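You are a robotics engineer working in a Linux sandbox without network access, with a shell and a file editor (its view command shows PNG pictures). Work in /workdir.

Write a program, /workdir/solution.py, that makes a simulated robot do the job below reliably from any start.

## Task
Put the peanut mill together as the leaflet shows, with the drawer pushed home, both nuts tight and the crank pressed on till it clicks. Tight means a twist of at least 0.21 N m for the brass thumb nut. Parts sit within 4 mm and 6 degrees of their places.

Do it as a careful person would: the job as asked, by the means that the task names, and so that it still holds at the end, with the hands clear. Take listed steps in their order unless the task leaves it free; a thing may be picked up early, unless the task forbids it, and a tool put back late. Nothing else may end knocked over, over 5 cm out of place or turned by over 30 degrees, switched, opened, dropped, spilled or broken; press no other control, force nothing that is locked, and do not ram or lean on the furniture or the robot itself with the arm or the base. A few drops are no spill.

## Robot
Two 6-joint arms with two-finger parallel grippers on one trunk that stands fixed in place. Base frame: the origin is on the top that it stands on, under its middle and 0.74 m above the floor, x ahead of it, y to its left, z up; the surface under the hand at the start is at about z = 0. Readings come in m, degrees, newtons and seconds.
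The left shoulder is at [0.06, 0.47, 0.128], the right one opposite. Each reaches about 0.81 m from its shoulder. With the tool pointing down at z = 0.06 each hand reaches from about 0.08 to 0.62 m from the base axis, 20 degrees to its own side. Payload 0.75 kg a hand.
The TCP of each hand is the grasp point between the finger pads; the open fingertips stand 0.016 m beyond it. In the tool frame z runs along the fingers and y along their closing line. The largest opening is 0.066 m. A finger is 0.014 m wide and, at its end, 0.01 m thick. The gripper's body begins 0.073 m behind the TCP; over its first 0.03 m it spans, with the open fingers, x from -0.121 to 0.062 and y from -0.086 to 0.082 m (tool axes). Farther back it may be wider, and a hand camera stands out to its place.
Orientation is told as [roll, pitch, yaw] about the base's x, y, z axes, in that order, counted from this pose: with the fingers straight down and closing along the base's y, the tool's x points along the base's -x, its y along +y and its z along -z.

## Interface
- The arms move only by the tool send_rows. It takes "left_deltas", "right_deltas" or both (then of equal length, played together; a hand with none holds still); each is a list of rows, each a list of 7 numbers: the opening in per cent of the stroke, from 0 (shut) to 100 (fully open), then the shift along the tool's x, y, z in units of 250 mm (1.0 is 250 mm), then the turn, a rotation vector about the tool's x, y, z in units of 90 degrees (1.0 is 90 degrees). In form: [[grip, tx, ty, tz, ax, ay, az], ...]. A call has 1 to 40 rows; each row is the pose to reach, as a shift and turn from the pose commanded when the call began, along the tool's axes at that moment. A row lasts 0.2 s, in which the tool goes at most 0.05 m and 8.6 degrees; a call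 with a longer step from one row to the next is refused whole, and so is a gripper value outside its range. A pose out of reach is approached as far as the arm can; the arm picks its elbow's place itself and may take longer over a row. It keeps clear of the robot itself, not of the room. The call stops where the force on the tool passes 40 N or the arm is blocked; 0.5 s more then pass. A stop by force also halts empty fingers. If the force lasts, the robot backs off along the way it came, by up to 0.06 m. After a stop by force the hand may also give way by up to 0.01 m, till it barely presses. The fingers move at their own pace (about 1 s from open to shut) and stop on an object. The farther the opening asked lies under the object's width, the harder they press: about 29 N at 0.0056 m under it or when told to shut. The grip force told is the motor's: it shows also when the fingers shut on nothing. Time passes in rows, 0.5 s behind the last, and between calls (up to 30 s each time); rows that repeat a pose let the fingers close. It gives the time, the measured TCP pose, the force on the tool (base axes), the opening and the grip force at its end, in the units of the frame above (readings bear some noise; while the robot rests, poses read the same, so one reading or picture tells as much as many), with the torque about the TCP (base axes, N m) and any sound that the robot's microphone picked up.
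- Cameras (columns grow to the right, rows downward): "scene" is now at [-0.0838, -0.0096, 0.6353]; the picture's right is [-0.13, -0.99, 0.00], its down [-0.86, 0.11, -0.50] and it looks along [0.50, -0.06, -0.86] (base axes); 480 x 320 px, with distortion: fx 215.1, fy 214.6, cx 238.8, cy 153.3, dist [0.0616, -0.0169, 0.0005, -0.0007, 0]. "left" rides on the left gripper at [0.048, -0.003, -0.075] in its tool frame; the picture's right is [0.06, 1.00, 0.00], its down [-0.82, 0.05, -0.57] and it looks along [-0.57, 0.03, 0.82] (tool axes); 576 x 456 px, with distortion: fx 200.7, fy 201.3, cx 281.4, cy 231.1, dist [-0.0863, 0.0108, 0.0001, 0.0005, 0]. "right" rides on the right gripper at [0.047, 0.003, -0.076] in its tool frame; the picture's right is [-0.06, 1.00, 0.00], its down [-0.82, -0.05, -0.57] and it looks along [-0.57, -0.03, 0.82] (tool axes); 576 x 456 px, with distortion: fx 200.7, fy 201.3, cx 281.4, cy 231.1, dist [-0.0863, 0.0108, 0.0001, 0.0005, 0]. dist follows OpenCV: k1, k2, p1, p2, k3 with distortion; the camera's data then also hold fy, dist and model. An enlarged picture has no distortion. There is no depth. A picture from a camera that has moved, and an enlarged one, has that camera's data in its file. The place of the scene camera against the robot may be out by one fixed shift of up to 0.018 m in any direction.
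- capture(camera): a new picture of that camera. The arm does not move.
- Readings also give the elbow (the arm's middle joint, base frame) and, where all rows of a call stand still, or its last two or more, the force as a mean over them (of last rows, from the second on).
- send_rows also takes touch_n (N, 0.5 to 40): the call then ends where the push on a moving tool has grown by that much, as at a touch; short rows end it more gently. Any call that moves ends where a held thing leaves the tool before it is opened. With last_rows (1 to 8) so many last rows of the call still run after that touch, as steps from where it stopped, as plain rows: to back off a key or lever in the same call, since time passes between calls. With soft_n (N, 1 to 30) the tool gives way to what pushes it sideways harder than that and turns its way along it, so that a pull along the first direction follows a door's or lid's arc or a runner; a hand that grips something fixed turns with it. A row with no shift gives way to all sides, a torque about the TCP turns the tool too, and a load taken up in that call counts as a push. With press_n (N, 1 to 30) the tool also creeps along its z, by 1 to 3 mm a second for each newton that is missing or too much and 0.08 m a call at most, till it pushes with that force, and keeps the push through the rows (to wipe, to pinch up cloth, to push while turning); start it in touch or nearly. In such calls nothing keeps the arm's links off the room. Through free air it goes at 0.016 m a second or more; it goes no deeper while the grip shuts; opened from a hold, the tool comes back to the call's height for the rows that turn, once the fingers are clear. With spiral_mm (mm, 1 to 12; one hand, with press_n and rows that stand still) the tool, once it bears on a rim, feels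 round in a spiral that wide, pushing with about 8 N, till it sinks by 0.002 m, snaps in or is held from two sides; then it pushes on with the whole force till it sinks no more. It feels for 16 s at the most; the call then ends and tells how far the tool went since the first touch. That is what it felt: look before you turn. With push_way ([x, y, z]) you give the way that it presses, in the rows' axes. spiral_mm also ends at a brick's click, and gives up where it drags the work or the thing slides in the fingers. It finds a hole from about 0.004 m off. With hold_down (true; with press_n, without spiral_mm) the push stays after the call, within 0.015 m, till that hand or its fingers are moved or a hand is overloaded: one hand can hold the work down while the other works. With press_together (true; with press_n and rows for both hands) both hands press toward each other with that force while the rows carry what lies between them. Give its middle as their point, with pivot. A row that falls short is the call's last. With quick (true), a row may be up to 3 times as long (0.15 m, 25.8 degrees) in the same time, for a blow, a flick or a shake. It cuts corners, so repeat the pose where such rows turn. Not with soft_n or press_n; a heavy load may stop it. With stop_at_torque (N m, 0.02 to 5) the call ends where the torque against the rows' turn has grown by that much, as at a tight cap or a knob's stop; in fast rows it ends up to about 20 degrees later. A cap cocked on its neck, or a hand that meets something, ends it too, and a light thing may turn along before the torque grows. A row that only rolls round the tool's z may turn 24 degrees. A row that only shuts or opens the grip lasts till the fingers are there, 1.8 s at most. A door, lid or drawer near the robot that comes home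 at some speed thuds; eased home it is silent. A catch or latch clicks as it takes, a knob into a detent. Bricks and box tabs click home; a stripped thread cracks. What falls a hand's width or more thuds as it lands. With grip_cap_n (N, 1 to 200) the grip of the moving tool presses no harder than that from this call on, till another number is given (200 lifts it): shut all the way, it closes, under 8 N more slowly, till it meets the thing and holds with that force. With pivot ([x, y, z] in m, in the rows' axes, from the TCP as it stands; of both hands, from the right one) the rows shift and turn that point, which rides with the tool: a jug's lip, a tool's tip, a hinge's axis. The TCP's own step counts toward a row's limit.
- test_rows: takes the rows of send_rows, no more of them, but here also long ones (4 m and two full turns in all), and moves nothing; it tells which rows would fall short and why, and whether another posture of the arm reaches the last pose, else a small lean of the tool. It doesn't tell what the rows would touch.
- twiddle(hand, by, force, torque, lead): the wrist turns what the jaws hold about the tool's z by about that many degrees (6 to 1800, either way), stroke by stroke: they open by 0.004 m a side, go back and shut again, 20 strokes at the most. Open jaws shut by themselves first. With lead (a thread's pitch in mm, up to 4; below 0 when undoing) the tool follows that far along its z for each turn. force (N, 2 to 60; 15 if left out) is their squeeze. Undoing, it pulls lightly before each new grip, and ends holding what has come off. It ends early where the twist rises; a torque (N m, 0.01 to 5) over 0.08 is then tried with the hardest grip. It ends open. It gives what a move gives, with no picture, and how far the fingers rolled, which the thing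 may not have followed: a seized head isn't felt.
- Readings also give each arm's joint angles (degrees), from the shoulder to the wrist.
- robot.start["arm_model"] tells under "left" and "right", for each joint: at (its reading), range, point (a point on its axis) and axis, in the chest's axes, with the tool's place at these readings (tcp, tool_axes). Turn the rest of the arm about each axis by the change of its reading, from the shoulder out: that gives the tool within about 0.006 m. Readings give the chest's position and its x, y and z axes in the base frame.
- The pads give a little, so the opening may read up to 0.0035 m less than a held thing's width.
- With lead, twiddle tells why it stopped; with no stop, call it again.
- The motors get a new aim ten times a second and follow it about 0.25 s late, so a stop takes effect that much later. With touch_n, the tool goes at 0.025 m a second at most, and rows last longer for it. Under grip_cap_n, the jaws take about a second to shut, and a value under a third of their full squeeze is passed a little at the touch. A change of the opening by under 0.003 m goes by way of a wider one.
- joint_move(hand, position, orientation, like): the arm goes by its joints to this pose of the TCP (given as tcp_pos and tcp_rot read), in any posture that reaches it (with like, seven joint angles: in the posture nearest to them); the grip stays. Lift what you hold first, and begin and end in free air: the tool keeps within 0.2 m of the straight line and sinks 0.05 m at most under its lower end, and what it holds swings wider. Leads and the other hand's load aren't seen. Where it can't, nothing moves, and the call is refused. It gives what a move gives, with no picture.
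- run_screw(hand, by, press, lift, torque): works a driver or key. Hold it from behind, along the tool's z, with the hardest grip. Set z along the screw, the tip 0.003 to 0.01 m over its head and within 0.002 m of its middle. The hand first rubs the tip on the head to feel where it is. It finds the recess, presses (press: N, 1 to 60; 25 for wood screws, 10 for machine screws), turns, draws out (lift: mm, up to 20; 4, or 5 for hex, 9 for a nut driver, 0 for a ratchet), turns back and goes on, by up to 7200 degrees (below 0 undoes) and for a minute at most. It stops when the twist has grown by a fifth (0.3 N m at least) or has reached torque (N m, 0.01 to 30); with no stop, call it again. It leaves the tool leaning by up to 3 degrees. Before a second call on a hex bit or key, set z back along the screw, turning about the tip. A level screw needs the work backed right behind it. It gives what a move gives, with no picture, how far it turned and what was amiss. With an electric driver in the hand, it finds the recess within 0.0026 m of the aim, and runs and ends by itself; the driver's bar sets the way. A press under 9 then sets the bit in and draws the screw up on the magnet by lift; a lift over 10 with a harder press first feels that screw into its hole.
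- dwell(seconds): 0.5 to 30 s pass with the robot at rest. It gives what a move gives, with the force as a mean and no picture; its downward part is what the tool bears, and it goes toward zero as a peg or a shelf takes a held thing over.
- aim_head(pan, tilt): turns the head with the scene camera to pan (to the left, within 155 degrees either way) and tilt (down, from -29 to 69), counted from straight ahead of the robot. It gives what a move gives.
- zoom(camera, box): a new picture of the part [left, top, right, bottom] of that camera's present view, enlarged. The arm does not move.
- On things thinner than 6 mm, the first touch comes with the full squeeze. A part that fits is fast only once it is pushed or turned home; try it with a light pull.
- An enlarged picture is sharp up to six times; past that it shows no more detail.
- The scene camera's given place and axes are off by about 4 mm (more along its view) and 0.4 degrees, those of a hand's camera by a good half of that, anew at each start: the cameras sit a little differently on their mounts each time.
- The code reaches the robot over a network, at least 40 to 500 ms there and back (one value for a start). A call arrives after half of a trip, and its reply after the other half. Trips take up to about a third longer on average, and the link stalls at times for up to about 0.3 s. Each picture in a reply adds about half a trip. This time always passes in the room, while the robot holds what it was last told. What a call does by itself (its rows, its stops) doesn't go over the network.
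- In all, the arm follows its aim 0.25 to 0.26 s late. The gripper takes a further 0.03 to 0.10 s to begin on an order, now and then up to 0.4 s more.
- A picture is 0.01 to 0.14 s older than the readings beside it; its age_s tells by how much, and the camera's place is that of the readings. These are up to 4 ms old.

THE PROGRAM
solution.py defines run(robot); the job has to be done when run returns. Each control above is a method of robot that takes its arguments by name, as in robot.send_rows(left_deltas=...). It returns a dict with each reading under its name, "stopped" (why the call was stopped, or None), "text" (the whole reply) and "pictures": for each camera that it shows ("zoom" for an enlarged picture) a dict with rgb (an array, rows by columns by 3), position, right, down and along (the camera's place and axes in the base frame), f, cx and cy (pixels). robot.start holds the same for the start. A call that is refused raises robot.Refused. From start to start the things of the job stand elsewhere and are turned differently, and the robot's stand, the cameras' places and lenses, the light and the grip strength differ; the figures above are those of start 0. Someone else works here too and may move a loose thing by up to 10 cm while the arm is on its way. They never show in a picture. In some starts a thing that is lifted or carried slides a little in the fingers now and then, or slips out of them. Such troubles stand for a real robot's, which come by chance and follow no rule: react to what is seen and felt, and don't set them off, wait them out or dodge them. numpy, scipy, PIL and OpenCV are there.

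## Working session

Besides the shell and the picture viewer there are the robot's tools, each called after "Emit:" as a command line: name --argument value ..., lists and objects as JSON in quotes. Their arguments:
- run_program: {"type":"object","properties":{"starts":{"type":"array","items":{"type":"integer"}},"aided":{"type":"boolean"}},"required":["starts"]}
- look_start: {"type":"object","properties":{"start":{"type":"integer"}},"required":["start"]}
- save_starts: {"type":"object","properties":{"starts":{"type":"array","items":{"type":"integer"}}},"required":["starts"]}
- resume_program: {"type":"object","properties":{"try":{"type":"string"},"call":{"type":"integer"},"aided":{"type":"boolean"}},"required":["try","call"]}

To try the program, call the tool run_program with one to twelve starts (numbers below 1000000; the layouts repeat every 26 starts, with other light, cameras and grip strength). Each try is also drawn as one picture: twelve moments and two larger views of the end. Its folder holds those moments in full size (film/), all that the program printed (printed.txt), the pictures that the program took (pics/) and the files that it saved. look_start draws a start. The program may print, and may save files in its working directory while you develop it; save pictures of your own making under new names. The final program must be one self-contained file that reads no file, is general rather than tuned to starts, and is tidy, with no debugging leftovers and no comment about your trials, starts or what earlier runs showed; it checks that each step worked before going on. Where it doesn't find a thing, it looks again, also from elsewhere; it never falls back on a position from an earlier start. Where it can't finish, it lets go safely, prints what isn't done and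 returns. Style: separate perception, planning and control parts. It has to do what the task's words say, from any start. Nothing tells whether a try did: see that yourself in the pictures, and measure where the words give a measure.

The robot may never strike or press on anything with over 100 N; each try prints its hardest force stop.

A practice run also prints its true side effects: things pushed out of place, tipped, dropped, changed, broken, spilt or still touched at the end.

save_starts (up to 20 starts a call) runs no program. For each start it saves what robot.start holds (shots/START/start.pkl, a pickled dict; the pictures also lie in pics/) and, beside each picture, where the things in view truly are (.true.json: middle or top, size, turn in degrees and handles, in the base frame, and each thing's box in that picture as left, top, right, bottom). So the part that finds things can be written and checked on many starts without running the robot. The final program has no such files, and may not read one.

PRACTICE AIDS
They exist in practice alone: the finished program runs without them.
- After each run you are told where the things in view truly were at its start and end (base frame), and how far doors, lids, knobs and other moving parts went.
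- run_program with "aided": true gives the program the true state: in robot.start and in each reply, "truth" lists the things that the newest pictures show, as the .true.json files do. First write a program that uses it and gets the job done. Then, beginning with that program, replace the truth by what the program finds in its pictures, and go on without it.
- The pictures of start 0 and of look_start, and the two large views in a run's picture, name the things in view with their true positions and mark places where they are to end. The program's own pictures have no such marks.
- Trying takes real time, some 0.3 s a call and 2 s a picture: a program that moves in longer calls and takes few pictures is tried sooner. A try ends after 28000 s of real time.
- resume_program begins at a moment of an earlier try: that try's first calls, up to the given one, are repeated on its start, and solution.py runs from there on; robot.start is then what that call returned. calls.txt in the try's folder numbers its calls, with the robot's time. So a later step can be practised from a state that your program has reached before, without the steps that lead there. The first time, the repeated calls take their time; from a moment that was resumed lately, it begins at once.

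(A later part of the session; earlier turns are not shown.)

```bash
cd /workdir/dev && cat edges.py search.py belief.py sight.py
```

```text
# ----------------------------------------------------------------------------
# Perception: fitting the outlines of known shapes to pictures
# ----------------------------------------------------------------------------
PIXEL_ORIGIN = -0.5
EDGE_STEP = 0.08
EDGE_NOISE = 2.5


class View:
    """A picture with its camera; `pose` takes camera axes (right, down, along) to the working frame."""

    def __init__(self, picture, camera=None):
        self.rgb = np.asarray(picture["rgb"])[:, :, :3]
        self.camera = camera
        axes = np.c_[picture["right"], picture["down"], picture["along"]]
        self.pose = Pose(picture["position"], Rotation.from_matrix(axes).as_matrix())
        self.f = vec(picture["f"], picture.get("fy", picture["f"]))
        self.centre = vec(picture["cx"], picture["cy"])
        self.dist = np.array(picture.get("dist", np.zeros(5)), float)
        self.size = vec(self.rgb.shape[1], self.rgb.shape[0])
        self._blurred = {}

    def tones(self, sigma):
        """The blurred logarithm of the colours, in which edges do not depend on the light."""
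        sigma = round(sigma, 1)
        if sigma not in self._blurred:
            smooth = cv2.GaussianBlur(self.rgb.astype(np.float32), (0, 0), sigma)
            self._blurred[sigma] = np.log(smooth + TONE_FLOOR)
        return self._blurred[sigma]

    @cached_property
    def masks(self):
        return colour_masks(self.tones(1.0))

    def has_colour(self, uv, materials):
        """How well the picture has the materials' colours at these places."""
        column, row = np.moveaxis(np.clip(np.round(uv), 0, self.size - 1).astype(int), -1, 0)
        return self.masks[materials, row, column]

    def project(self, points):
        c = (np.asarray(points) - self.pose.p) @ self.pose.R
        xy = c[..., :2] / np.maximum(c[..., 2:], 1e-3)
        if self.dist.any():
            k1, k2, p1, p2 = self.dist[:4]
            x, y = xy[..., 0], xy[..., 1]
            r2 = np.minimum(x * x + y * y, 6.0)
            gain = 1 + k1 * r2 + k2 * r2 * r2
            xy = np.stack([x * gain + 2 * p1 * x * y + p2 * (r2 + 2 * x * x),
                           y * gain + p1 * (r2 + 2 * y * y) + 2 * p2 * x * y], -1)
        return xy * self.f + self.centre + PIXEL_ORIGIN

    def rays(self, uv):
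        K = np.array([[self.f[0], 0, self.centre[0]], [0, self.f[1], self.centre[1]], [0, 0, 1]])
        points = (np.asarray(uv, float) - PIXEL_ORIGIN).reshape(-1, 1, 2)
        xy = cv2.undistortPoints(points, K, self.dist).reshape(-1, 2)
        return unit(np.c_[xy, np.ones(len(xy))] @ self.pose.R.T)

    def shows(self, points, margin=3):
        uv = self.project(points)
        ahead = (np.asarray(points) - self.pose.p) @ self.pose.R[:, 2] > 0.015
        return ahead & np.all((uv > margin) & (uv < self.size - 1 - margin), -1)

    def sample(self, uv, sigma):
        shape = uv.shape[:-1]
        flat = uv.reshape(-1, 2).astype(np.float32)
        padded = np.zeros((-(-len(flat) // 1024) * 1024, 2), np.float32)
        padded[:len(flat)] = flat
        values = cv2.remap(self.tones(sigma), padded.reshape(-1, 1024, 2), None, cv2.INTER_LINEAR,
                           borderMode=cv2.BORDER_REPLICATE)
        return values.reshape(-1, 3)[:len(flat)].reshape(*shape, 3)


class Outline:
    """The edges of a thing that a view should show, each with the change of tone expected across it."""

    def __init__(self, view, thing, others=()):
        eye = view.pose.p
        pixel = max(np.linalg.norm(thing.pose.p - eye), 0.06) / view.f[0]
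        spacing = np.clip(2.5 * MM / pixel, 2.5, 6.0)
        pieces = [piece for solid in thing.solids for piece in solid.outline(
            thing.pose.inv()(eye), lambda length: int(np.clip(length / (pixel * spacing), 3, 90)))]
        local = np.concatenate([p for p, _ in pieces])
        tangents = np.concatenate([t for _, t in pieces])
        self.index = np.flatnonzero(view.shows(thing.pose(local)))
        local, tangents = local[self.index], tangents[self.index]
        points, along = thing.pose(local), tangents @ thing.pose.R.T
        sight = points - eye
        distance = np.linalg.norm(sight, axis=1)
        across = np.cross(unit(sight), along)
        broad = np.linalg.norm(across, axis=1) > 0.2
        across = unit(across) * (distance * 1.0 / view.f[0])[:, None]
        things = [thing, *others]
        depth_a, surface_a, material_a = cast(eye, unit(sight + across), things)
        depth_b, surface_b, material_b = cast(eye, unit(sight - across), things)
        near, far = np.minimum(depth_a, depth_b) - distance, np.maximum(depth_a, depth_b) - distance
        keep = (broad & (surface_a != surface_b) & (far > -2.5 * MM) & (np.abs(near) < 20 * MM)
                & (material_a != FINGER) & (material_b != FINGER))
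        material_a, material_b = material_a[keep], material_b[keep]
        self.view, self.index = view, self.index[keep]
        self.local, self.tangents = local[keep], tangents[keep]
        self.across = across[keep] @ thing.pose.R
        self.change = CONTRAST[material_a, material_b]
        self.signed = np.linalg.norm(self.change, axis=1) > 0
        self.weight = np.where(material_a == material_b, 0.4, 1.0)

    def __len__(self):
        return len(self.local)

    def in_picture(self, pose):
        """Pixel places and unit normals of the edge points for the thing at `pose`."""
        uv = self.view.project(pose(self.local))
        along = unit(self.view.project(pose(self.local + 1e-4 * self.tangents)) - uv)
        normal = np.c_[-along[:, 1], along[:, 0]]
        side = self.view.project(pose(self.local + self.across)) - uv
        return uv, normal * np.sign(np.sum(normal * side, 1))[:, None]

    def strength(self, step):
        """How well steps of tone (points, ..., 3) look like these edges."""
        extra = (slice(None),) + (None,) * (step.ndim - 2)
        size = np.linalg.norm(step, axis=-1)
        match = np.sum(step * self.change[extra], -1)
        return np.where(self.signed[extra], np.maximum(match, 0), size)

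    def peaks(self, pose, reach, stride):
        """All edges that cross the normals within reach: the offsets (pixels) and strengths, zero between them."""
        uv, normal = self.in_picture(pose)
        sigma = max(0.8, stride)
        offsets = np.arange(-reach - 2 * stride, reach + 2.01 * stride, stride)
        along = np.c_[-normal[:, 1], normal[:, 0]] * 1.5
        places = uv[:, None] + normal[:, None] * offsets[None, :, None]
        levels = np.exp(sum(self.view.sample(places + k * along[:, None], sigma) for k in (-1, 0, 1)) / 3)
        slope = (levels[:, 2:] - levels[:, :-2]) / (2 * stride) * max(sigma, 1.2) * 2.5
        steep = np.linalg.norm(slope, axis=2)
        left, middle, right = steep[:, :-2], steep[:, 1:-1], steep[:, 2:]
        value = self.strength(slope / levels[:, 1:-1])[:, 1:-1] * (middle >= left) * (middle >= right)
        bend = np.minimum(left - 2 * middle + right, -1e-6)
        return offsets[2:-2] + stride * np.clip(0.5 * (left - right) / bend, -0.5, 0.5), value

    def search(self, pose, reach):
        """The offset along each normal to the likeliest edge within reach, and its strength."""
        offsets, value = self.peaks(pose, reach, max(0.5, reach / 14))
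        merit = value / (value + EDGE_STEP) * np.exp(-0.5 * (offsets / (0.8 * reach)) ** 2)
        pick = (np.arange(len(self)), merit.argmax(1))
        return offsets[pick], value[pick]

    def jacobian(self, pose):
        """Change of the points' pixel places along their normals for each of the six nudges of the pose."""
        points, (uv, normal) = pose(self.local), self.in_picture(pose)
        shift = np.stack([np.sum((self.view.project(points + 1e-5 * axis) - uv) * normal, 1) for axis in np.eye(3)], 1)
        return np.c_[shift, np.cross(points - pose.p, shift)] / 1e-5


class Fit:
    """A fitted pose, the share of its edges that the pictures confirm, and its covariance."""

    def __init__(self, pose, support, count, covariance):
        self.pose, self.support, self.count, self.covariance = pose, support, count, covariance


def certainty(value):
    return value ** 2 / (value ** 2 + EDGE_STEP ** 2)


def fit_pose(view, thing, prior, others, reaches, start=None):
    """Refine a thing's pose against the view; `prior` is the 6 x 6 covariance about thing.pose."""
    pose = thing.pose if start is None else start
    stiffness = np.linalg.inv(prior)
    for reach in reaches:
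        outline = Outline(view, thing.at(pose), others)
        if len(outline) < 3:
            return Fit(pose, 0.0, 0, prior)
        offsets, value = outline.search(pose, reach)
        J, weights = outline.jacobian(pose), outline.weight * certainty(value)
        step, drift = np.zeros(6), pose.minus(thing.pose)
        damping = stiffness * max(0, (reach / 3) ** 2 - 1)
        for scale in (1.0, 0.6, 0.4, 0.3, 0.25, 0.25):
            width = max(reach * scale, 0.6)
            w = weights / (1 + ((offsets - J @ step) / width) ** 2) ** 2 / EDGE_NOISE ** 2
            information = (J.T * w) @ J + stiffness
            step = np.linalg.solve(information + damping, J.T @ (w * offsets) - stiffness @ drift)
        pose = pose.nudged(step)
    support = np.sum(weights * (np.abs(offsets - J @ step) < 1.3)) / np.sum(outline.weight)
    return Fit(pose, support, len(outline), np.linalg.inv(information))


def spread(shift, lean, spin):
    """A pose covariance from deviations in mm (one or three) and degrees (about level axes and z)."""
    return np.diag(np.r_[np.ones(3) * shift * MM, np.radians([lean, lean, spin])] ** 2)


def edge_scores(outline, pose, steps, blur, limit=160):
    """How well the picture shows the outline for each of the nudges `steps` of `pose`."""
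    view = outline.view
    some = np.unique(np.linspace(0, len(outline) - 1, limit).astype(int))
    turns = Rotation.from_rotvec(steps[:, 3:]).as_matrix()
    origins = pose.p + steps[:, :3]
    arms, across = outline.local[some] @ pose.R.T, outline.across[some] @ pose.R.T
    points = np.einsum("kij,nj->nki", turns, arms) + origins
    uv = view.project(points)
    normal = unit(view.project(points + np.einsum("kij,nj->nki", turns, across)) - uv) * blur * 1.3
    step = view.sample(uv + normal, blur) - view.sample(uv - normal, blur)
    size = np.where(outline.signed[some, None], np.maximum(np.einsum("nkc,nc->nk", step, outline.change[some]), 0),
                    0.7 * np.linalg.norm(step, axis=2))
    return outline.weight[some] @ (size / (size + 2 * EDGE_STEP)) / outline.weight[some].sum()


def narrow_down(score, J, prior, pixels, middle):
    """The nudges that score best: drawn widely at first, then ever closer to the best ones so far."""
    random = np.random.default_rng(0)
    metric, stiffness = J.T @ J / len(J), np.linalg.inv(prior)
    best, count = np.zeros((1, 6)), 1500
    while pixels > 1.0 or len(best) == 1:
        root = np.linalg.cholesky(np.linalg.inv(metric * 4 / pixels ** 2 + stiffness / 1.5))
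        steps = np.r_[best, np.resize(best, (count, 6)) + random.standard_normal((count, 6)) @ root.T]
        scores = score(steps, pixels) - 0.002 * np.sum((steps - middle) @ stiffness * (steps - middle), 1)
        best, count, pixels = steps[np.argsort(-scores)[:40]], 800, 0.65 * pixels
    return best


def better_alignment(view, thing, prior, others, pose, reach=12, stride=0.5):
    """The pose near by at which the most points of the outline lie on some edge."""
    outline = Outline(view, thing.at(pose), others)
    if len(outline) < 8:
        return pose
    merit = (certainty(outline.peaks(pose, reach, stride)[1]) * outline.weight[:, None]).astype(np.float32)
    some = np.unique(np.linspace(0, len(outline) - 1, 400).astype(int))
    merit, J = np.pad(merit[some], ((0, 0), (8, 8))), outline.jacobian(pose)[some]

    def score(steps, pixels):
        width = max(0.9, pixels / 5) / stride
        soft = np.max([np.roll(merit, k, 1) * np.exp(-0.5 * (k / width) ** 2) for k in range(-7, 8)], 0)
        column = np.clip(np.round((J @ steps.T + reach) / stride).astype(int) + 8, 0, merit.shape[1] - 1)
        return np.take_along_axis(soft, column, 1).sum(0) / outline.weight[some].sum()

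    return pose.nudged(narrow_down(score, J, prior, 7.0, thing.pose.minus(pose))[0])


def hunt_pose(view, thing, prior, others):
    """Like fit_pose, for a pose that may be far out."""
    outline, start = Outline(view, thing, others), thing.pose
    if len(outline) < 8:
        return Fit(start, 0.0, 0, prior)
    J = outline.jacobian(start)
    pixels = np.sqrt(np.trace(J.T @ J @ prior) / len(J))
    starts = [start]
    if pixels > 4:
        steps = narrow_down(lambda steps, width: edge_scores(outline, start, steps, float(np.clip(width / 6, 1.5, 9))),
                            J, prior, 4 * pixels, 0.0)
        starts.append(fit_pose(view, thing, prior, others, (7, 4), start.nudged(steps[0])).pose)
    starts += [better_alignment(view, thing, prior, others, pose) for pose in starts]
    fits = [fit_pose(view, thing, prior, others, (4, 2), pose) for pose in starts]
    return fit_pose(view, thing, prior, others, (2, 2), max(fits, key=lambda fit: fit.support).pose)
# ----------------------------------------------------------------------------
# Perception: searching the table for a part
# ----------------------------------------------------------------------------
GRID, TILE = 3 * MM, 30
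ON_THE_TABLE = spread((5, 5, 7), 0.5, 5)


def level_steps(ticks):
    grid = np.stack(np.meshgrid(ticks, ticks, indexing="ij"), -1).reshape(-1, 2)
    return np.pad(grid, ((0, 0), (0, 4)))


def visible_surface(view, thing, others=(), side=12):
    """Points of the thing that the view shows, and their materials."""
    uv = view.project(thing.cloud(15 * MM))
    ticks = [np.linspace(a, b, side + 2)[1:-1] for a, b in zip(uv.min(0), uv.max(0))]
    rays = view.rays(np.stack(np.meshgrid(*ticks), -1).reshape(-1, 2))
    depth, _, material = cast(view.pose.p, rays, [thing])
    seen = depth < cast(view.pose.p, rays, others)[0]
    return view.pose.p + rays[seen] * depth[seen, None], material[seen]


def likeness(view, thing, steps, blur):
    """How well the picture has the colours and the edges of the thing, for each of its level shifts."""
    points, materials = visible_surface(view, thing)
    scores = np.zeros(len(steps))
    if len(points) >= 8:
        colour = view.has_colour(view.project(points + steps[:, None, :3]), materials).mean(1)
        likely = colour > 0.25
        outline = Outline(view, thing) if likely.any() else ()
        if len(outline) >= 6:
            scores[likely] = colour[likely] * edge_scores(outline, thing.pose, steps[likely], blur, limit=70)
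    return scores


def likely_spots(view, solids, area, height, count):
    """The places within the area (two corners) where the picture looks most like the round solids."""
    low, high = area
    tiles = np.ceil((high - low) / (GRID * TILE)).astype(int)
    steps = level_steps((np.arange(TILE) - (TILE - 1) / 2) * GRID)
    scores = np.zeros(tiles * TILE, np.float32)
    for i, j in np.ndindex(*tiles):
        middle = np.r_[low + (vec(i, j) + 0.5) * GRID * TILE, height]
        tile = likeness(view, Thing(solids, Pose(middle)), steps, 1.5)
        scores[i * TILE:(i + 1) * TILE, j * TILE:(j + 1) * TILE] = tile.reshape(TILE, TILE)
    peaks = np.argwhere((scores == cv2.dilate(scores, np.ones((7, 7)))) & (scores > 0.03))
    peaks = sorted(peaks, key=lambda peak: -scores[tuple(peak)])
    spots = [np.r_[low + (peak + 0.5) * GRID, height] for peak in peaks]
    return [spot for spot in spots if np.all(spot[:2] < high)][:count]


def best_turn(view, shape, spot, least_yaw):
    """The part's likeliest pose within half a turn, with its round mark at the spot."""
    steps, best = level_steps(np.arange(-2, 3) * 2.5 * MM), (-1.0, None)
    for yaw in least_yaw + np.arange(0, 180, 7.5):
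        pose = upright(spot, yaw) * Pose(-shape.mark_at)
        scores = likeness(view, Thing(shape.solids, pose), steps, 2.0)
        if scores.max() > best[0]:
            best = scores.max(), pose.nudged(steps[scores.argmax()])
    return best[1]


def colour_match(view, thing, others):
    points, materials = visible_surface(view, thing, others, side=26)
    return float(view.has_colour(view.project(points), materials).mean()) if len(points) else 0.0


def is_covered(spot, things):
    """Whether one of the things stands on that spot of the table."""
    around = spot + level_steps(vec(-8, 0, 8) * MM)[:, :3]
    return np.isfinite(cast(spot + EZ, unit(around - spot - EZ), things)[0]).any()


def search_table(view, shape, area, others):
    """Candidates (merit, pose) for a part that stands upright within the area, the best first."""

    def ranked(fits):
        rated = [(fit.support * colour_match(view, Thing(shape.solids, fit.pose), others), fit.pose) for fit in fits]
        return sorted(rated, key=lambda pair: -pair[0])

    poses = []
    for spot in likely_spots(view, shape.mark, area, shape.stands_at, 4 if shape.period else 8):
        poses += [best_turn(view, shape, spot, yaw - 90) for yaw in range(0, shape.period, 180)] or [Pose(spot)]
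    rough = ranked(fit_pose(view, Thing(shape.solids, pose), ON_THE_TABLE, others, (5, 3, 2)) for pose in poses)
    return ranked(hunt_pose(view, Thing(shape.solids, pose), ON_THE_TABLE, others) for merit, pose in rough[:3]
                  if merit > 0.2)
# ----------------------------------------------------------------------------
# Perception: what is known of the parts, the cameras and the arms
# ----------------------------------------------------------------------------
JOINT_OFFSETS = np.radians([0.7, 0.7, 0.8, 2.0, 1.5, 4.0])
JOINT_PLAY = np.radians(0.2)
MODEL_ERROR = spread(0.15, 0.12, 0.12)


class Belief:
    """A Kalman filter in which every entry has six numbers.

    Parts and cameras are nudges of a pose in their parent's frame (the base, a hand or the mill).
    Each arm has the lasting offsets of its joints, and their play, which changes as they move.
    """

    def __init__(self, chains, angles):
        self.chains, self.angles = chains, dict(angles)
        self.slots, self.nominal, self.parent = {}, {}, {}
        self.x, self.P = np.zeros(0), np.zeros((0, 0))
        for hand in HANDS:
            self._restart(hand + " offsets", np.diag(JOINT_OFFSETS ** 2))
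            self._restart(hand + " play", np.eye(6) * JOINT_PLAY ** 2)

    def _restart(self, name, covariance):
        if name not in self.slots:
            self.slots[name] = slice(len(self.x), len(self.x) + 6)
            self.x, self.P = np.pad(self.x, (0, 6)), np.pad(self.P, (0, 6))
        slot = self.slots[name]
        self.x[slot] = self.P[slot, :] = self.P[:, slot] = 0
        self.P[slot, slot] = covariance

    def put(self, name, pose, covariance, parent=None):
        """Know a thing anew; its pose and covariance are given in the base frame."""
        frame = Pose() if parent is None else self.pose(parent)
        turn = np.kron(np.eye(2), frame.R.T)
        self.nominal[name], self.parent[name] = frame.inv() * pose, parent
        self._restart(name, turn @ covariance @ turn.T)

    def loosen(self, name, covariance):
        """Allow for a thing having moved in its parent's frame."""
        parent = self.parent[name]
        turn = np.eye(6) if parent is None else np.kron(np.eye(2), self.pose(parent).R.T)
        self.P[self.slots[name], self.slots[name]] += turn @ covariance @ turn.T

    def forget(self, name):
        self.nominal.pop(name, None)
        self.parent.pop(name, None)

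    def knows(self, name):
        return name in self.nominal

    def read_joints(self, hand, angles):
        kept = np.exp(-np.abs(angles - self.angles[hand]) / 0.15)
        slot = self.slots[hand + " play"]
        self.x[slot] *= kept
        self.P[slot, :] *= kept[:, None]
        self.P[:, slot] *= kept
        self.P[slot, slot] += np.diag(1 - kept ** 2) * JOINT_PLAY ** 2
        self.angles[hand] = angles

    def joint_error(self, hand, x=None):
        x = self.x if x is None else x
        return x[self.slots[hand + " offsets"]] + x[self.slots[hand + " play"]]

    def pose(self, name, x=None):
        x = self.x if x is None else x
        if name in HANDS:
            return self.chains[name].forward(self.angles[name] + self.joint_error(name, x))
        local = self.nominal[name].nudged(x[self.slots[name]])
        return local if self.parent[name] is None else self.pose(self.parent[name], x) * local

    def _entries(self, name):
        if name in HANDS:
            return {name + " offsets", name + " play"}
        return set() if name is None else {name} | self._entries(self.parent[name])

    def sensitivity(self, name, observer):
        """How the thing seems to be nudged, seen from the observer, for a change of each number."""
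        pose, place = self.pose(name), self.pose(observer)
        H = np.zeros((6, len(self.x)))
        for entry in self._entries(name) ^ self._entries(observer):
            for k in range(self.slots[entry].start, self.slots[entry].stop):
                x = self.x.copy()
                x[k] += 1e-5
                H[:, k] = (place * self.pose(observer, x).inv() * self.pose(name, x)).minus(pose) / 1e-5
        return H

    def doubt(self, name, observer):
        """The covariance of the thing's pose as seen from the observer."""
        H = self.sensitivity(name, observer)
        return H @ self.P @ H.T + MODEL_ERROR

    def absorb(self, name, observer, fit):
        """Take in a fit that was made with doubt(name, observer) as its prior."""
        H = self.sensitivity(name, observer)
        prior = H @ self.P @ H.T + MODEL_ERROR
        gain = self.P @ H.T @ np.linalg.inv(prior)
        self.x = self.x + gain @ fit.pose.minus(self.pose(name))
        self.P = self.P - gain @ (prior - fit.covariance) @ gain.T
        self.P = (self.P + self.P.T) / 2
# ----------------------------------------------------------------------------
# Perception: taking pictures and measuring the parts in them
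# ----------------------------------------------------------------------------
SURE, LIKELY, POSSIBLE = 0.68, 0.5, 0.42
NUDGED, SLIPPED, ROCKED = spread((8, 8, 1), 1.0, 8), spread(4, 5, 5), spread(0.7, 1, 1)
FINEST_PIXEL = 0.3 * MM
SEARCH_ORDER = {"body": "left", "cover": "right", "ring": "right", "crank": "right", "hopper": "right",
                "drawer": "left", "near nut": "left", "far nut": "left", "spindle": "right"}
TABLE_HALVES = {"left": (vec(-0.04, -0.06), vec(0.35, 0.42)), "right": (vec(-0.04, -0.42), vec(0.35, 0.06))}


class Sight:
    def __init__(self, link):
        self.link, self.belief = link, link.belief
        self.lenses = {camera: View(picture) for camera, picture in link.robot.start["pictures"].items()}
        self.belief.put("scene camera", self.lenses["scene"].pose, spread(9, 0.45, 0.45))
        for hand in HANDS:
            self.belief.put(hand + " camera", self.lenses[hand].pose, spread(2.3, 0.25, 0.25), hand)

    def thing(self, name):
        solids = gripper(self.link.gap(name)) if name in HANDS else SHAPES[name].solids
        return Thing(solids, self.belief.pose(name))

    def things(self, *without):
        names = [name for name in SHAPES if self.belief.knows(name)] + list(HANDS)
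        return [self.thing(name) for name in names if name not in without]

    def picture(self, camera, points, margin=0.0):
        """An enlarged picture that shows the points, with that margin (m) around them."""
        lens = self.lenses[camera]
        lens.pose = self.belief.pose(camera + " camera")
        around = np.concatenate([points + margin * way for way in (*np.eye(3), *-np.eye(3))])
        uv = np.clip(lens.project(around), 0, lens.size)
        low, high = uv.min(0), uv.max(0)
        finest = lens.f[0] * FINEST_PIXEL / np.linalg.norm(points.mean(0) - lens.pose.p)
        half = lens.size / 2 * np.clip(max(*(high - low) / lens.size, finest), 1 / 6, 0.95)
        middle = np.clip((low + high) / 2, half, lens.size - half)
        reply = self.link.call("zoom", camera=camera, box=[float(v) for v in (*(middle - half), *(middle + half))])
        view = View(reply["pictures"]["zoom"], camera + " camera")
        if camera in HANDS:
            tool = view.pose * self.belief.nominal[view.camera].inv()
            angles = self.link.chains[camera].inverse(tool, self.belief.angles[camera])
            if angles is not None:
                self.belief.read_joints(camera, angles)
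        view.pose = self.belief.pose(view.camera)
        return view

    def measure(self, view, name, slack=None, least=POSSIBLE):
        """Fit a thing in the view and take that in. If it is not where it should be, allow it `slack`.

        A hand stands for its own fingers. Returns whether the thing was seen.
        """
        view.pose = self.belief.pose(view.camera)
        thing = Thing(fingertips(self.link.gap(name)), self.belief.pose(name)) if name in HANDS else self.thing(name)
        others, prior = self.things(name), self.belief.doubt(name, view.camera)
        fit, moved = hunt_pose(view, thing, prior, others), False
        if fit.support < SURE and slack is not None:
            wide = hunt_pose(view, thing, prior + slack, others)
            if wide.support > fit.support + 0.08:
                fit, moved = wide, True
        if fit.support < least or fit.count < 20:
            return False
        if moved:
            self.belief.loosen(name, slack)
        self.belief.absorb(name, view.camera, fit)
        return True

    def survey(self, camera, area):
        low, high = area
        corners = [(x, y, z) for x in (low[0], high[0]) for y in (low[1], high[1]) for z in (0, 0.06)]
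        return self.picture(camera, np.array(corners))

    def take_stock(self, camera, names, halves=HANDS):
        """Confirm the things at their places or search those halves of the table. Returns the ones not found."""
        views = {half: self.survey(camera, TABLE_HALVES[half]) for half in halves}
        missing = [name for name in names if not (self.belief.knows(name) and any(
            self.measure(view, name, least=SURE - 0.1) for view in views.values()))]
        for name in missing:
            if name != "body":
                self.belief.forget(name)
        return [name for name in missing if not any(
            self.find(views[half], name, TABLE_HALVES[half])
            for half in sorted(halves, key=lambda half: half != SEARCH_ORDER[name]))]

    def find(self, view, name, area):
        """Search the area of the table for a part and take in where it stands. Returns whether it was found."""
        view.pose = self.belief.pose(view.camera)
        shape, others = SHAPES[name], self.things(name)
        for merit, pose in search_table(view, shape, area, others):
            if merit > LIKELY and not is_covered(pose.p, self.things(name, *HANDS)):
                standing = upright(np.r_[pose.p[:2], shape.stands_at], pose.yaw)
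                self.belief.put(name, standing, spread((15, 15, 0.5 if name == "body" else 2), 0.15, 5))
                self.measure(view, name)
                return True
        return False
```

```bash
cd /workdir/dev && cat kin.py plan.py parts.py link.py
```

```text
# ----------------------------------------------------------------------------
# Planning: arm kinematics
# ----------------------------------------------------------------------------
class Chain:
    """Forward and inverse kinematics of one arm, in the base frame, with six joint angles in radians."""

    MOVING = [0, 1, 3, 4, 5, 6]

    def __init__(self, start, hand):
        model = start["arm_model"][hand]
        chest = Pose(start["chest position"], Rotation.from_matrix(np.array(start["chest axes"]).T).as_matrix())
        self.rest = np.radians(model["at"])[self.MOVING]
        self.limits = np.radians(model["range"])[self.MOVING]
        self.points = chest(np.array(model["point"])[self.MOVING])
        self.axes = unit(np.array(model["axis"])[self.MOVING] @ chest.R.T)
        self.tool = chest * Pose(model["tcp"], Rotation.from_matrix(np.array(model["tool_axes"]).T).as_matrix())
        self.shoulder = self.points[1]

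    def links(self, q):
        """The tool's pose and each joint's point and axis."""
        turns = Rotation.from_rotvec(self.axes * (q - self.rest)[:, None]).as_matrix()
        R, p = np.eye(3), np.zeros(3)
        points, axes = np.zeros((6, 3)), np.zeros((6, 3))
        for j, turn in enumerate(turns):
            points[j], axes[j] = R @ self.points[j] + p, R @ self.axes[j]
            R = R @ turn
            p = points[j] - R @ self.points[j]
        return Pose(p, R) * self.tool, points, axes

    def forward(self, q):
        return self.links(q)[0]

    def jacobian(self, q):
        tool, points, axes = self.links(q)
        return np.c_[np.cross(axes, tool.p - points), axes].T

    def natural(self, pose):
        """The joint angles that give the pose with the elbow up and the forearm not rolled over, or None."""
        wrist = pose.p - 0.2 * pose.R[:, 2] - self.shoulder
        q = np.radians([0, 0, 90, 0, 70, 0])
        q[0] = np.arctan2(wrist[1], wrist[0]) * np.sign(self.axes[0, 2])
        tool, _, axes = self.links(q)
        q[5] = rotvec_of(rot_between(pose.R[:, 2], tool.R[:, 2]) @ pose.R @ tool.R.T) @ axes[5]
        return self.inverse(pose, q)

    def inverse(self, pose, q):
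        """The joint angles nearest to q that give the pose, or None."""
        scale = vec(1, 1, 1, 0.2, 0.2, 0.2)
        for _ in range(40):
            error = pose.minus(self.forward(q)) * scale
            if np.linalg.norm(error) < 1e-6:
                inside = np.all(q > self.limits[:, 0] + 0.02) and np.all(q < self.limits[:, 1] - 0.02)
                return q if inside else None
            J = self.jacobian(q) * scale[:, None]
            step = np.linalg.solve(J.T @ J + 1e-6 * np.eye(6), J.T @ error)
            q = q + step * min(1.0, 0.4 / np.abs(step).max())
        return None


def read_pose(readings, hand):
    turn = Rotation.from_euler("xyz", readings[hand + "_tcp_rot"], degrees=True).as_matrix()
    return Pose(readings[hand + "_tcp_pos"], turn @ TOOL_DOWN)
# ----------------------------------------------------------------------------
# Planning: paths, clearance and grasps
# ----------------------------------------------------------------------------
ROW_TIME = 0.2
SAG_ROOM = 18 * MM
AWKWARD = 12.0
SHARED_AREA = vec(0.06, -0.06), vec(0.16, 0.06)
PINCH = vec(2.5, 0, 9) * MM
DETOURS = [(0.0, 1), (0.07, 1), (0.07, 0), (0.14, 1), (0.14, 0)]


def tool_axes(azimuth, lean=0.0, roll=0.0):
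    """Fingers that point down and lean toward the azimuth; with no roll the camera is on the low side."""
    return about(EZ, azimuth) @ about(EY, -lean) @ TOOL_DOWN @ about(EZ, roll)


def bearing(source, target):
    return np.degrees(np.arctan2(target[1] - source[1], target[0] - source[0]))


def straight_path(chain, q, goal, speed, goal_angles=None):
    """Joint angles, one set for each row, that take the tool along a straight line and ease in and out."""
    start = chain.forward(q)
    end = chain.inverse(goal, q) if goal_angles is None else goal_angles
    if end is None:
        raise Trouble("a pose is out of reach")
    length = max(np.linalg.norm(goal.p - start.p), 0.2 * np.abs(end - q).max())
    count = int(1.3 * length / (speed * ROW_TIME)) + 2
    path = []
    for t in np.arange(1, count + 1) / count:
        share = 0.4 * t + 0.3 * (1 - np.cos(np.pi * t))
        between = q + share * (end - q)
        R = chain.forward(between).R
        along = unit(start.R[:, 2] + share * (goal.R[:, 2] - start.R[:, 2]))
        angles = chain.inverse(Pose(start.p + share * (goal.p - start.p), rot_between(R[:, 2], along) @ R), between)
        path.append(between if angles is None or np.abs(angles - between).max() > 0.8 else angles)
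    return path


def path_through(chain, q, stops):
    """Joint angles from the first stop, which lies near q, through the others; None if one is out of reach."""
    angles = [chain.inverse(stops[0], q)] + [chain.natural(stop) for stop in stops[1:]]
    if any(stop is None for stop in angles):
        return None
    path = angles[:1]
    for stop, end in zip(stops[1:], angles[1:]):
        path += straight_path(chain, path[-1], stop, 0.13, end)
    return path


class Planner:
    """Judges poses of a hand against the arm's reach and against everything that is known to stand around."""

    def __init__(self, sight):
        self.sight, self.belief, self.chains = sight, sight.belief, sight.link.chains
        feet = [Thing(ARM_FOOT, Pose(chain.shoulder * vec(1, 1, 0))) for chain in self.chains.values()]
        self.fixtures = np.concatenate([thing.cloud(10 * MM) for thing in (Thing(POLE, Pose()), *feet)])

    def obstacles(self, *without):
        return np.concatenate([self.fixtures] + [thing.cloud(8 * MM) for thing in self.sight.things(*without)])

    @staticmethod
    def clearance(solids, pose, obstacles):
        near = obstacles[np.linalg.norm(obstacles - pose.p, axis=1) < 0.26]
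        local = pose.inv()(near)
        return min(solid.distance(local).min(initial=0.1) for solid in solids)

    def strain(self, hand, pose):
        """A cost that grows toward the limits of the arm's reach and toward a straight wrist."""
        q = self.chains[hand].natural(pose)
        if q is None:
            return np.inf
        elbow, forearm, wrist, roll = np.abs(np.degrees(q[2:]))
        excess = vec((55 - elbow) / 15, (elbow - 150) / 15, (forearm - 60) / 30, (22 - wrist) / 10, (roll - 150) / 10)
        return np.sum(np.maximum(excess, 0) ** 2)

    def cost(self, hand, poses, gap, obstacles):
        """How awkward it is for the hand to take these poses."""
        solids, total = gripper(gap), 0.0
        for pose in poses:
            room = min(self.clearance(solids[:2], pose, obstacles) + 8 * MM, self.clearance(solids[2:], pose, obstacles),
                       min(pose(solid.corners)[:, 2].min() for solid in solids[2:]) - 15 * MM)
            total += self.strain(hand, pose) + (max(0.0, 20 * MM - room) / (7 * MM)) ** 2
        return total

    def best_grasp(self, hand, name, part, later_cost=lambda grasp: 0.0):
        """The least awkward way to take the part at that pose, and its cost."""
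        obstacles = self.obstacles(hand, name)
        rated = [(grasp.penalty + later_cost(grasp) + self.cost(
            hand, [part * grasp.tool, backed_off(part * grasp.tool, grasp.standoff)], grasp.opening, obstacles), grasp)
            for grasp in grasps_for(name)]
        return min(rated, key=lambda pair: pair[0])

    def meeting_place(self, name, giver, taker, view):
        """A bare spot of the table that both hands reach, and the giver's azimuth there."""
        (x0, y0), (x1, y1) = SHARED_AREA
        obstacles, disc = self.obstacles(name, *HANDS), level_steps(np.linspace(-22, 22, 7) * MM)[:, :3]
        rated = []
        for spot in (Pose((x, y, 0)) for x in np.arange(x0, x1, 0.01) for y in np.arange(y0, y1, 0.01)):
            room = np.linalg.norm(obstacles[obstacles[:, 2] < 0.06, :2] - spot.p[:2], axis=1).min()
            bare = view.has_colour(view.project(spot(disc)), WALNUT).mean()
            reach = max(np.linalg.norm((spot.p - chain.shoulder)[:2]) for chain in self.chains.values())
            rated.append((reach - min(room, 0.045) - 0.05 * bare, spot))
        best = []
        for _, spot in sorted(rated, key=lambda pair: pair[0])[:8:2]:
            (giving, grasp), (taking, _) = (self.best_grasp(hand, name, spot) for hand in (giver, taker))
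            best.append((giving + taking, spot, bearing(grasp.tool.R[:, 0], (0, 0))))
        return min(best, key=lambda entry: entry[0])[1:]

    def drawer_pitch(self, hand, tool_in_drawer):
        """The least awkward pitch at which to bring in the drawer, held in that way, and its cost."""
        mill, obstacles = self.belief.pose("body"), self.obstacles(hand, "drawer")
        front = [Block(solid.cloud(10 * MM) / MM, UNKNOWN) for solid in (DRAWER[0], DRAWER[-1])]
        rated = []
        for pitch in (0, 15, 28, 40):
            poses = [mill * drawer_entry(level, pitch) for level in vec(10, 0, -10, -18, -26) * MM]
            room = min(self.clearance(front, pose, self.fixtures) for pose in poses)
            holding = self.cost(hand, [pose * tool_in_drawer for pose in poses[::2]], 0.0, obstacles)
            rated.append((pitch / 20 + (max(0.0, 10 * MM - room) / (3 * MM)) ** 2 + holding, pitch))
        return min(rated)

    def route(self, hand, goal, load=None):
        """Joint angles that take the hand up and across to a place over the goal, clear of everything."""
        chain, q = self.chains[hand], self.belief.angles[hand] + self.belief.joint_error(hand)
        start = chain.forward(q)
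        solids, obstacles = gripper(FULL_GAP), self.obstacles(hand, load)
        if load is not None:
            solids = solids + [Block(start.inv()(self.sight.thing(load).cloud(20 * MM)) / MM, UNKNOWN)]
        for detour, turn_early in DETOURS:
            for height in min(start.p[2], goal.p[2]) + np.r_[-1, np.arange(0, 0.25, 0.015)]:
                stops = [Pose(np.r_[pose.p[:2], max(pose.p[2], height)], pose.R)
                         for pose in (start, goal.shifted(SAG_ROOM * EZ))]
                if detour:
                    stops.insert(1, Pose((stops[0].p + stops[1].p) / 2 + detour * EX, stops[turn_early].R))
                across = path_through(chain, q, stops)
                if across is None:
                    break
                rooms = [self.clearance(solids, chain.forward(angles), obstacles) for angles in across]
                if min(rooms) >= max(4 * MM, min(25 * MM, rooms[0] - 3 * MM, rooms[-1] - 3 * MM)):
                    return (straight_path(chain, q, stops[0], 0.1) if stops[0].p[2] > start.p[2] else []) + across[1:]
        raise Trouble(f"there is no free way for the {hand} hand")
# ----------------------------------------------------------------------------
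# Planning: how each part is held and where it goes
# ----------------------------------------------------------------------------
@dataclass
class Grasp:
    """A hand's pose in the part's frame, the opening to come with, and how wide the part is there."""
    tool: Pose
    opening: float
    width: float
    standoff: float
    penalty: float = 0.0


@dataclass
class Seat:
    """A part's place in the mill's frame, and its way there.

    It is brought to the level `hover`, has to find its way at each of the `entries`, and runs along its `guides`.
    """
    place: Pose
    hover: float
    entries: tuple
    guides: tuple


def seat_at(place, hover, entries, guides=()):
    return Seat(Pose(vec(*place) * MM), hover * MM, tuple(vec(*entries) * MM), guides)


SEATS = {"drawer": seat_at((-56.1, 0, 14), 10, [0]),
         "ring": seat_at((0, 0, 74), 99, [81.1]),
         "spindle": seat_at((0, 0, 76), 143, [125.2], ["ring"]),
         "hopper": seat_at((0, 0, 96), 212, [110]),
         "near nut": seat_at((0, STUD_Y, 100.3), 128, [110], ["hopper"]),
         "far nut": seat_at((0, -STUD_Y, 100.3), 128, [110], ["hopper"]),
         "cover": seat_at((0, 0, 145), 212, [194, 178], ["hopper", "spindle"]),
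         "crank": seat_at((0, 0, 178), 212, [194], ["cover", "spindle"])}
MOUTH, SLOT_HEIGHT, DRAWER_BACK = -55 * MM, 47 * MM, vec(97, 0, 40) * MM
BEHIND_KNOB = -95.2


def pinching(point, axes, pinch=PINCH):
    """The tool's pose that has the middle of its pads at the point (mm)."""
    return Pose(vec(*point) * MM - axes @ pinch, axes)


def grasps_for(name):
    """The ways to take a part that stands upright."""
    circle = range(0, 360, 15)
    if name == "drawer":
        return [Grasp(pinching((22, side * 38.3, 30), tool_axes(0, lean)), 30 * MM, 3.4 * MM, 50 * MM,
                      0.3 * (side < 0) + lean / 60) for side in (1, -1) for lean in (0, 12, 24)]
    if name == "ring":
        return [Grasp(pinching((0, 0, 19), tool_axes(turn, 25)), FULL_GAP, 56 * MM, 45 * MM) for turn in circle]
    if name == "spindle":
        return [Grasp(pinching((0, 0, 58), tool_axes(turn, 30)), 50 * MM, 18 * MM, 55 * MM) for turn in circle]
    if name == "hopper":
        return [Grasp(pinching(about(EZ, turn) @ vec(-41, 0, 44), tool_axes(turn, 16, -90)), 28 * MM, 6 * MM,
                      50 * MM) for turn in circle]
    if name == "cover":
        return [Grasp(pinching((0, 0, 21.5), tool_axes(turn, 30)), 56 * MM, 30 * MM, 45 * MM) for turn in circle]
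    if name == "crank":
        return [Grasp(pinching((0, 0, 13), tool_axes(90, 20)), 50 * MM, 25.8 * MM, 45 * MM)]
    return [nut_grasp(turn) for turn in circle]


def nut_grasp(turn):
    return Grasp(pinching((0, 0, 15), tool_axes(turn), PINCH * EZ), 48 * MM, 27.6 * MM, 45 * MM)


def backed_off(tool, distance):
    return tool.shifted(-distance * tool.R[:, 2])


def tool_for(place, tool_in_part, azimuth=None):
    """The tool's pose that puts the part at the place; a round part is turned so as to give the azimuth."""
    tool = place * tool_in_part
    if azimuth is None:
        return tool
    turn = about(place.R[:, 2], azimuth - bearing(tool.R[:, 0], (0, 0)))
    return Pose(place.p + turn @ (tool.p - place.p), turn @ tool.R)


def drawer_entry(level, pitch):
    """The drawer's pose in the mill's frame with the top of its back that far outside the mouth.

    It enters with its knob raised by `pitch` degrees, which clears the pole, and is level once it is well inside.
    """
    tilt = np.radians(pitch) * np.clip(1 + level / (26 * MM), 0, 1)
    height = DRAWER_BACK[2] * np.cos(tilt)
    slack = SLOT_HEIGHT - height + min(level, 0) * np.tan(tilt)
    back = vec(MOUTH - level, 0, SEATS["drawer"].place.p[2] + min(slack / 2, 3.2 * MM) + height)
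    return Pose(back, rot(tilt * EY)) * Pose(-DRAWER_BACK)


def level_of(name, pose):
    """How far a part at that pose in the mill's frame has come along its way in; the level falls as it goes."""
    return MOUTH - pose(DRAWER_BACK)[0] if name == "drawer" else pose.p[2]


def fallen(name, pose):
    """Where a part ends if it leaves the fingers at that pose in the mill's frame and is over its place."""
    return pose if name == "drawer" else Pose(np.r_[pose.p[:2], SEATS[name].place.p[2]], pose.R)


def off_line(name, pose):
    """How far a part at that pose in the mill's frame is beside its way in."""
    return np.linalg.norm(np.delete(pose.p - SEATS[name].place.p, 0 if name == "drawer" else 2))
# ----------------------------------------------------------------------------
# Control: the link to the robot
# ----------------------------------------------------------------------------
class Link:
    """Makes the robot's calls and passes the newest joint readings on to the belief."""

    def __init__(self, robot):
        self.robot, self.readings, self.sounds = robot, robot.start, ""
        self.chains = {hand: Chain(robot.start, hand) for hand in HANDS}
        self.belief = Belief(self.chains, {hand: self._angles(hand) for hand in HANDS})

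    def _angles(self, hand):
        """The joint readings, refined by the finer reading of the tool's pose."""
        rough = np.radians(self.readings[hand + "_joint angles"])[Chain.MOVING]
        fine = self.chains[hand].inverse(read_pose(self.readings, hand), rough)
        return rough if fine is None or np.abs(fine - rough).max() > 0.05 else fine

    def call(self, name, **arguments):
        try:
            reply = getattr(self.robot, name)(**arguments)
        except self.robot.Refused as refusal:
            raise Trouble(f"the robot refused a call: {refusal}") from refusal
        if "clock" in reply:
            self.readings = reply
            self.sounds += "".join(line for line in reply["text"].splitlines() if line.startswith("heard"))
            for hand in HANDS:
                self.belief.read_joints(hand, self._angles(hand))
        return reply

    @property
    def has_clicked(self):
        return "snap" in self.sounds or "click" in self.sounds

    def gap(self, hand):
        return self.readings[hand + "_finger_gap"]
```

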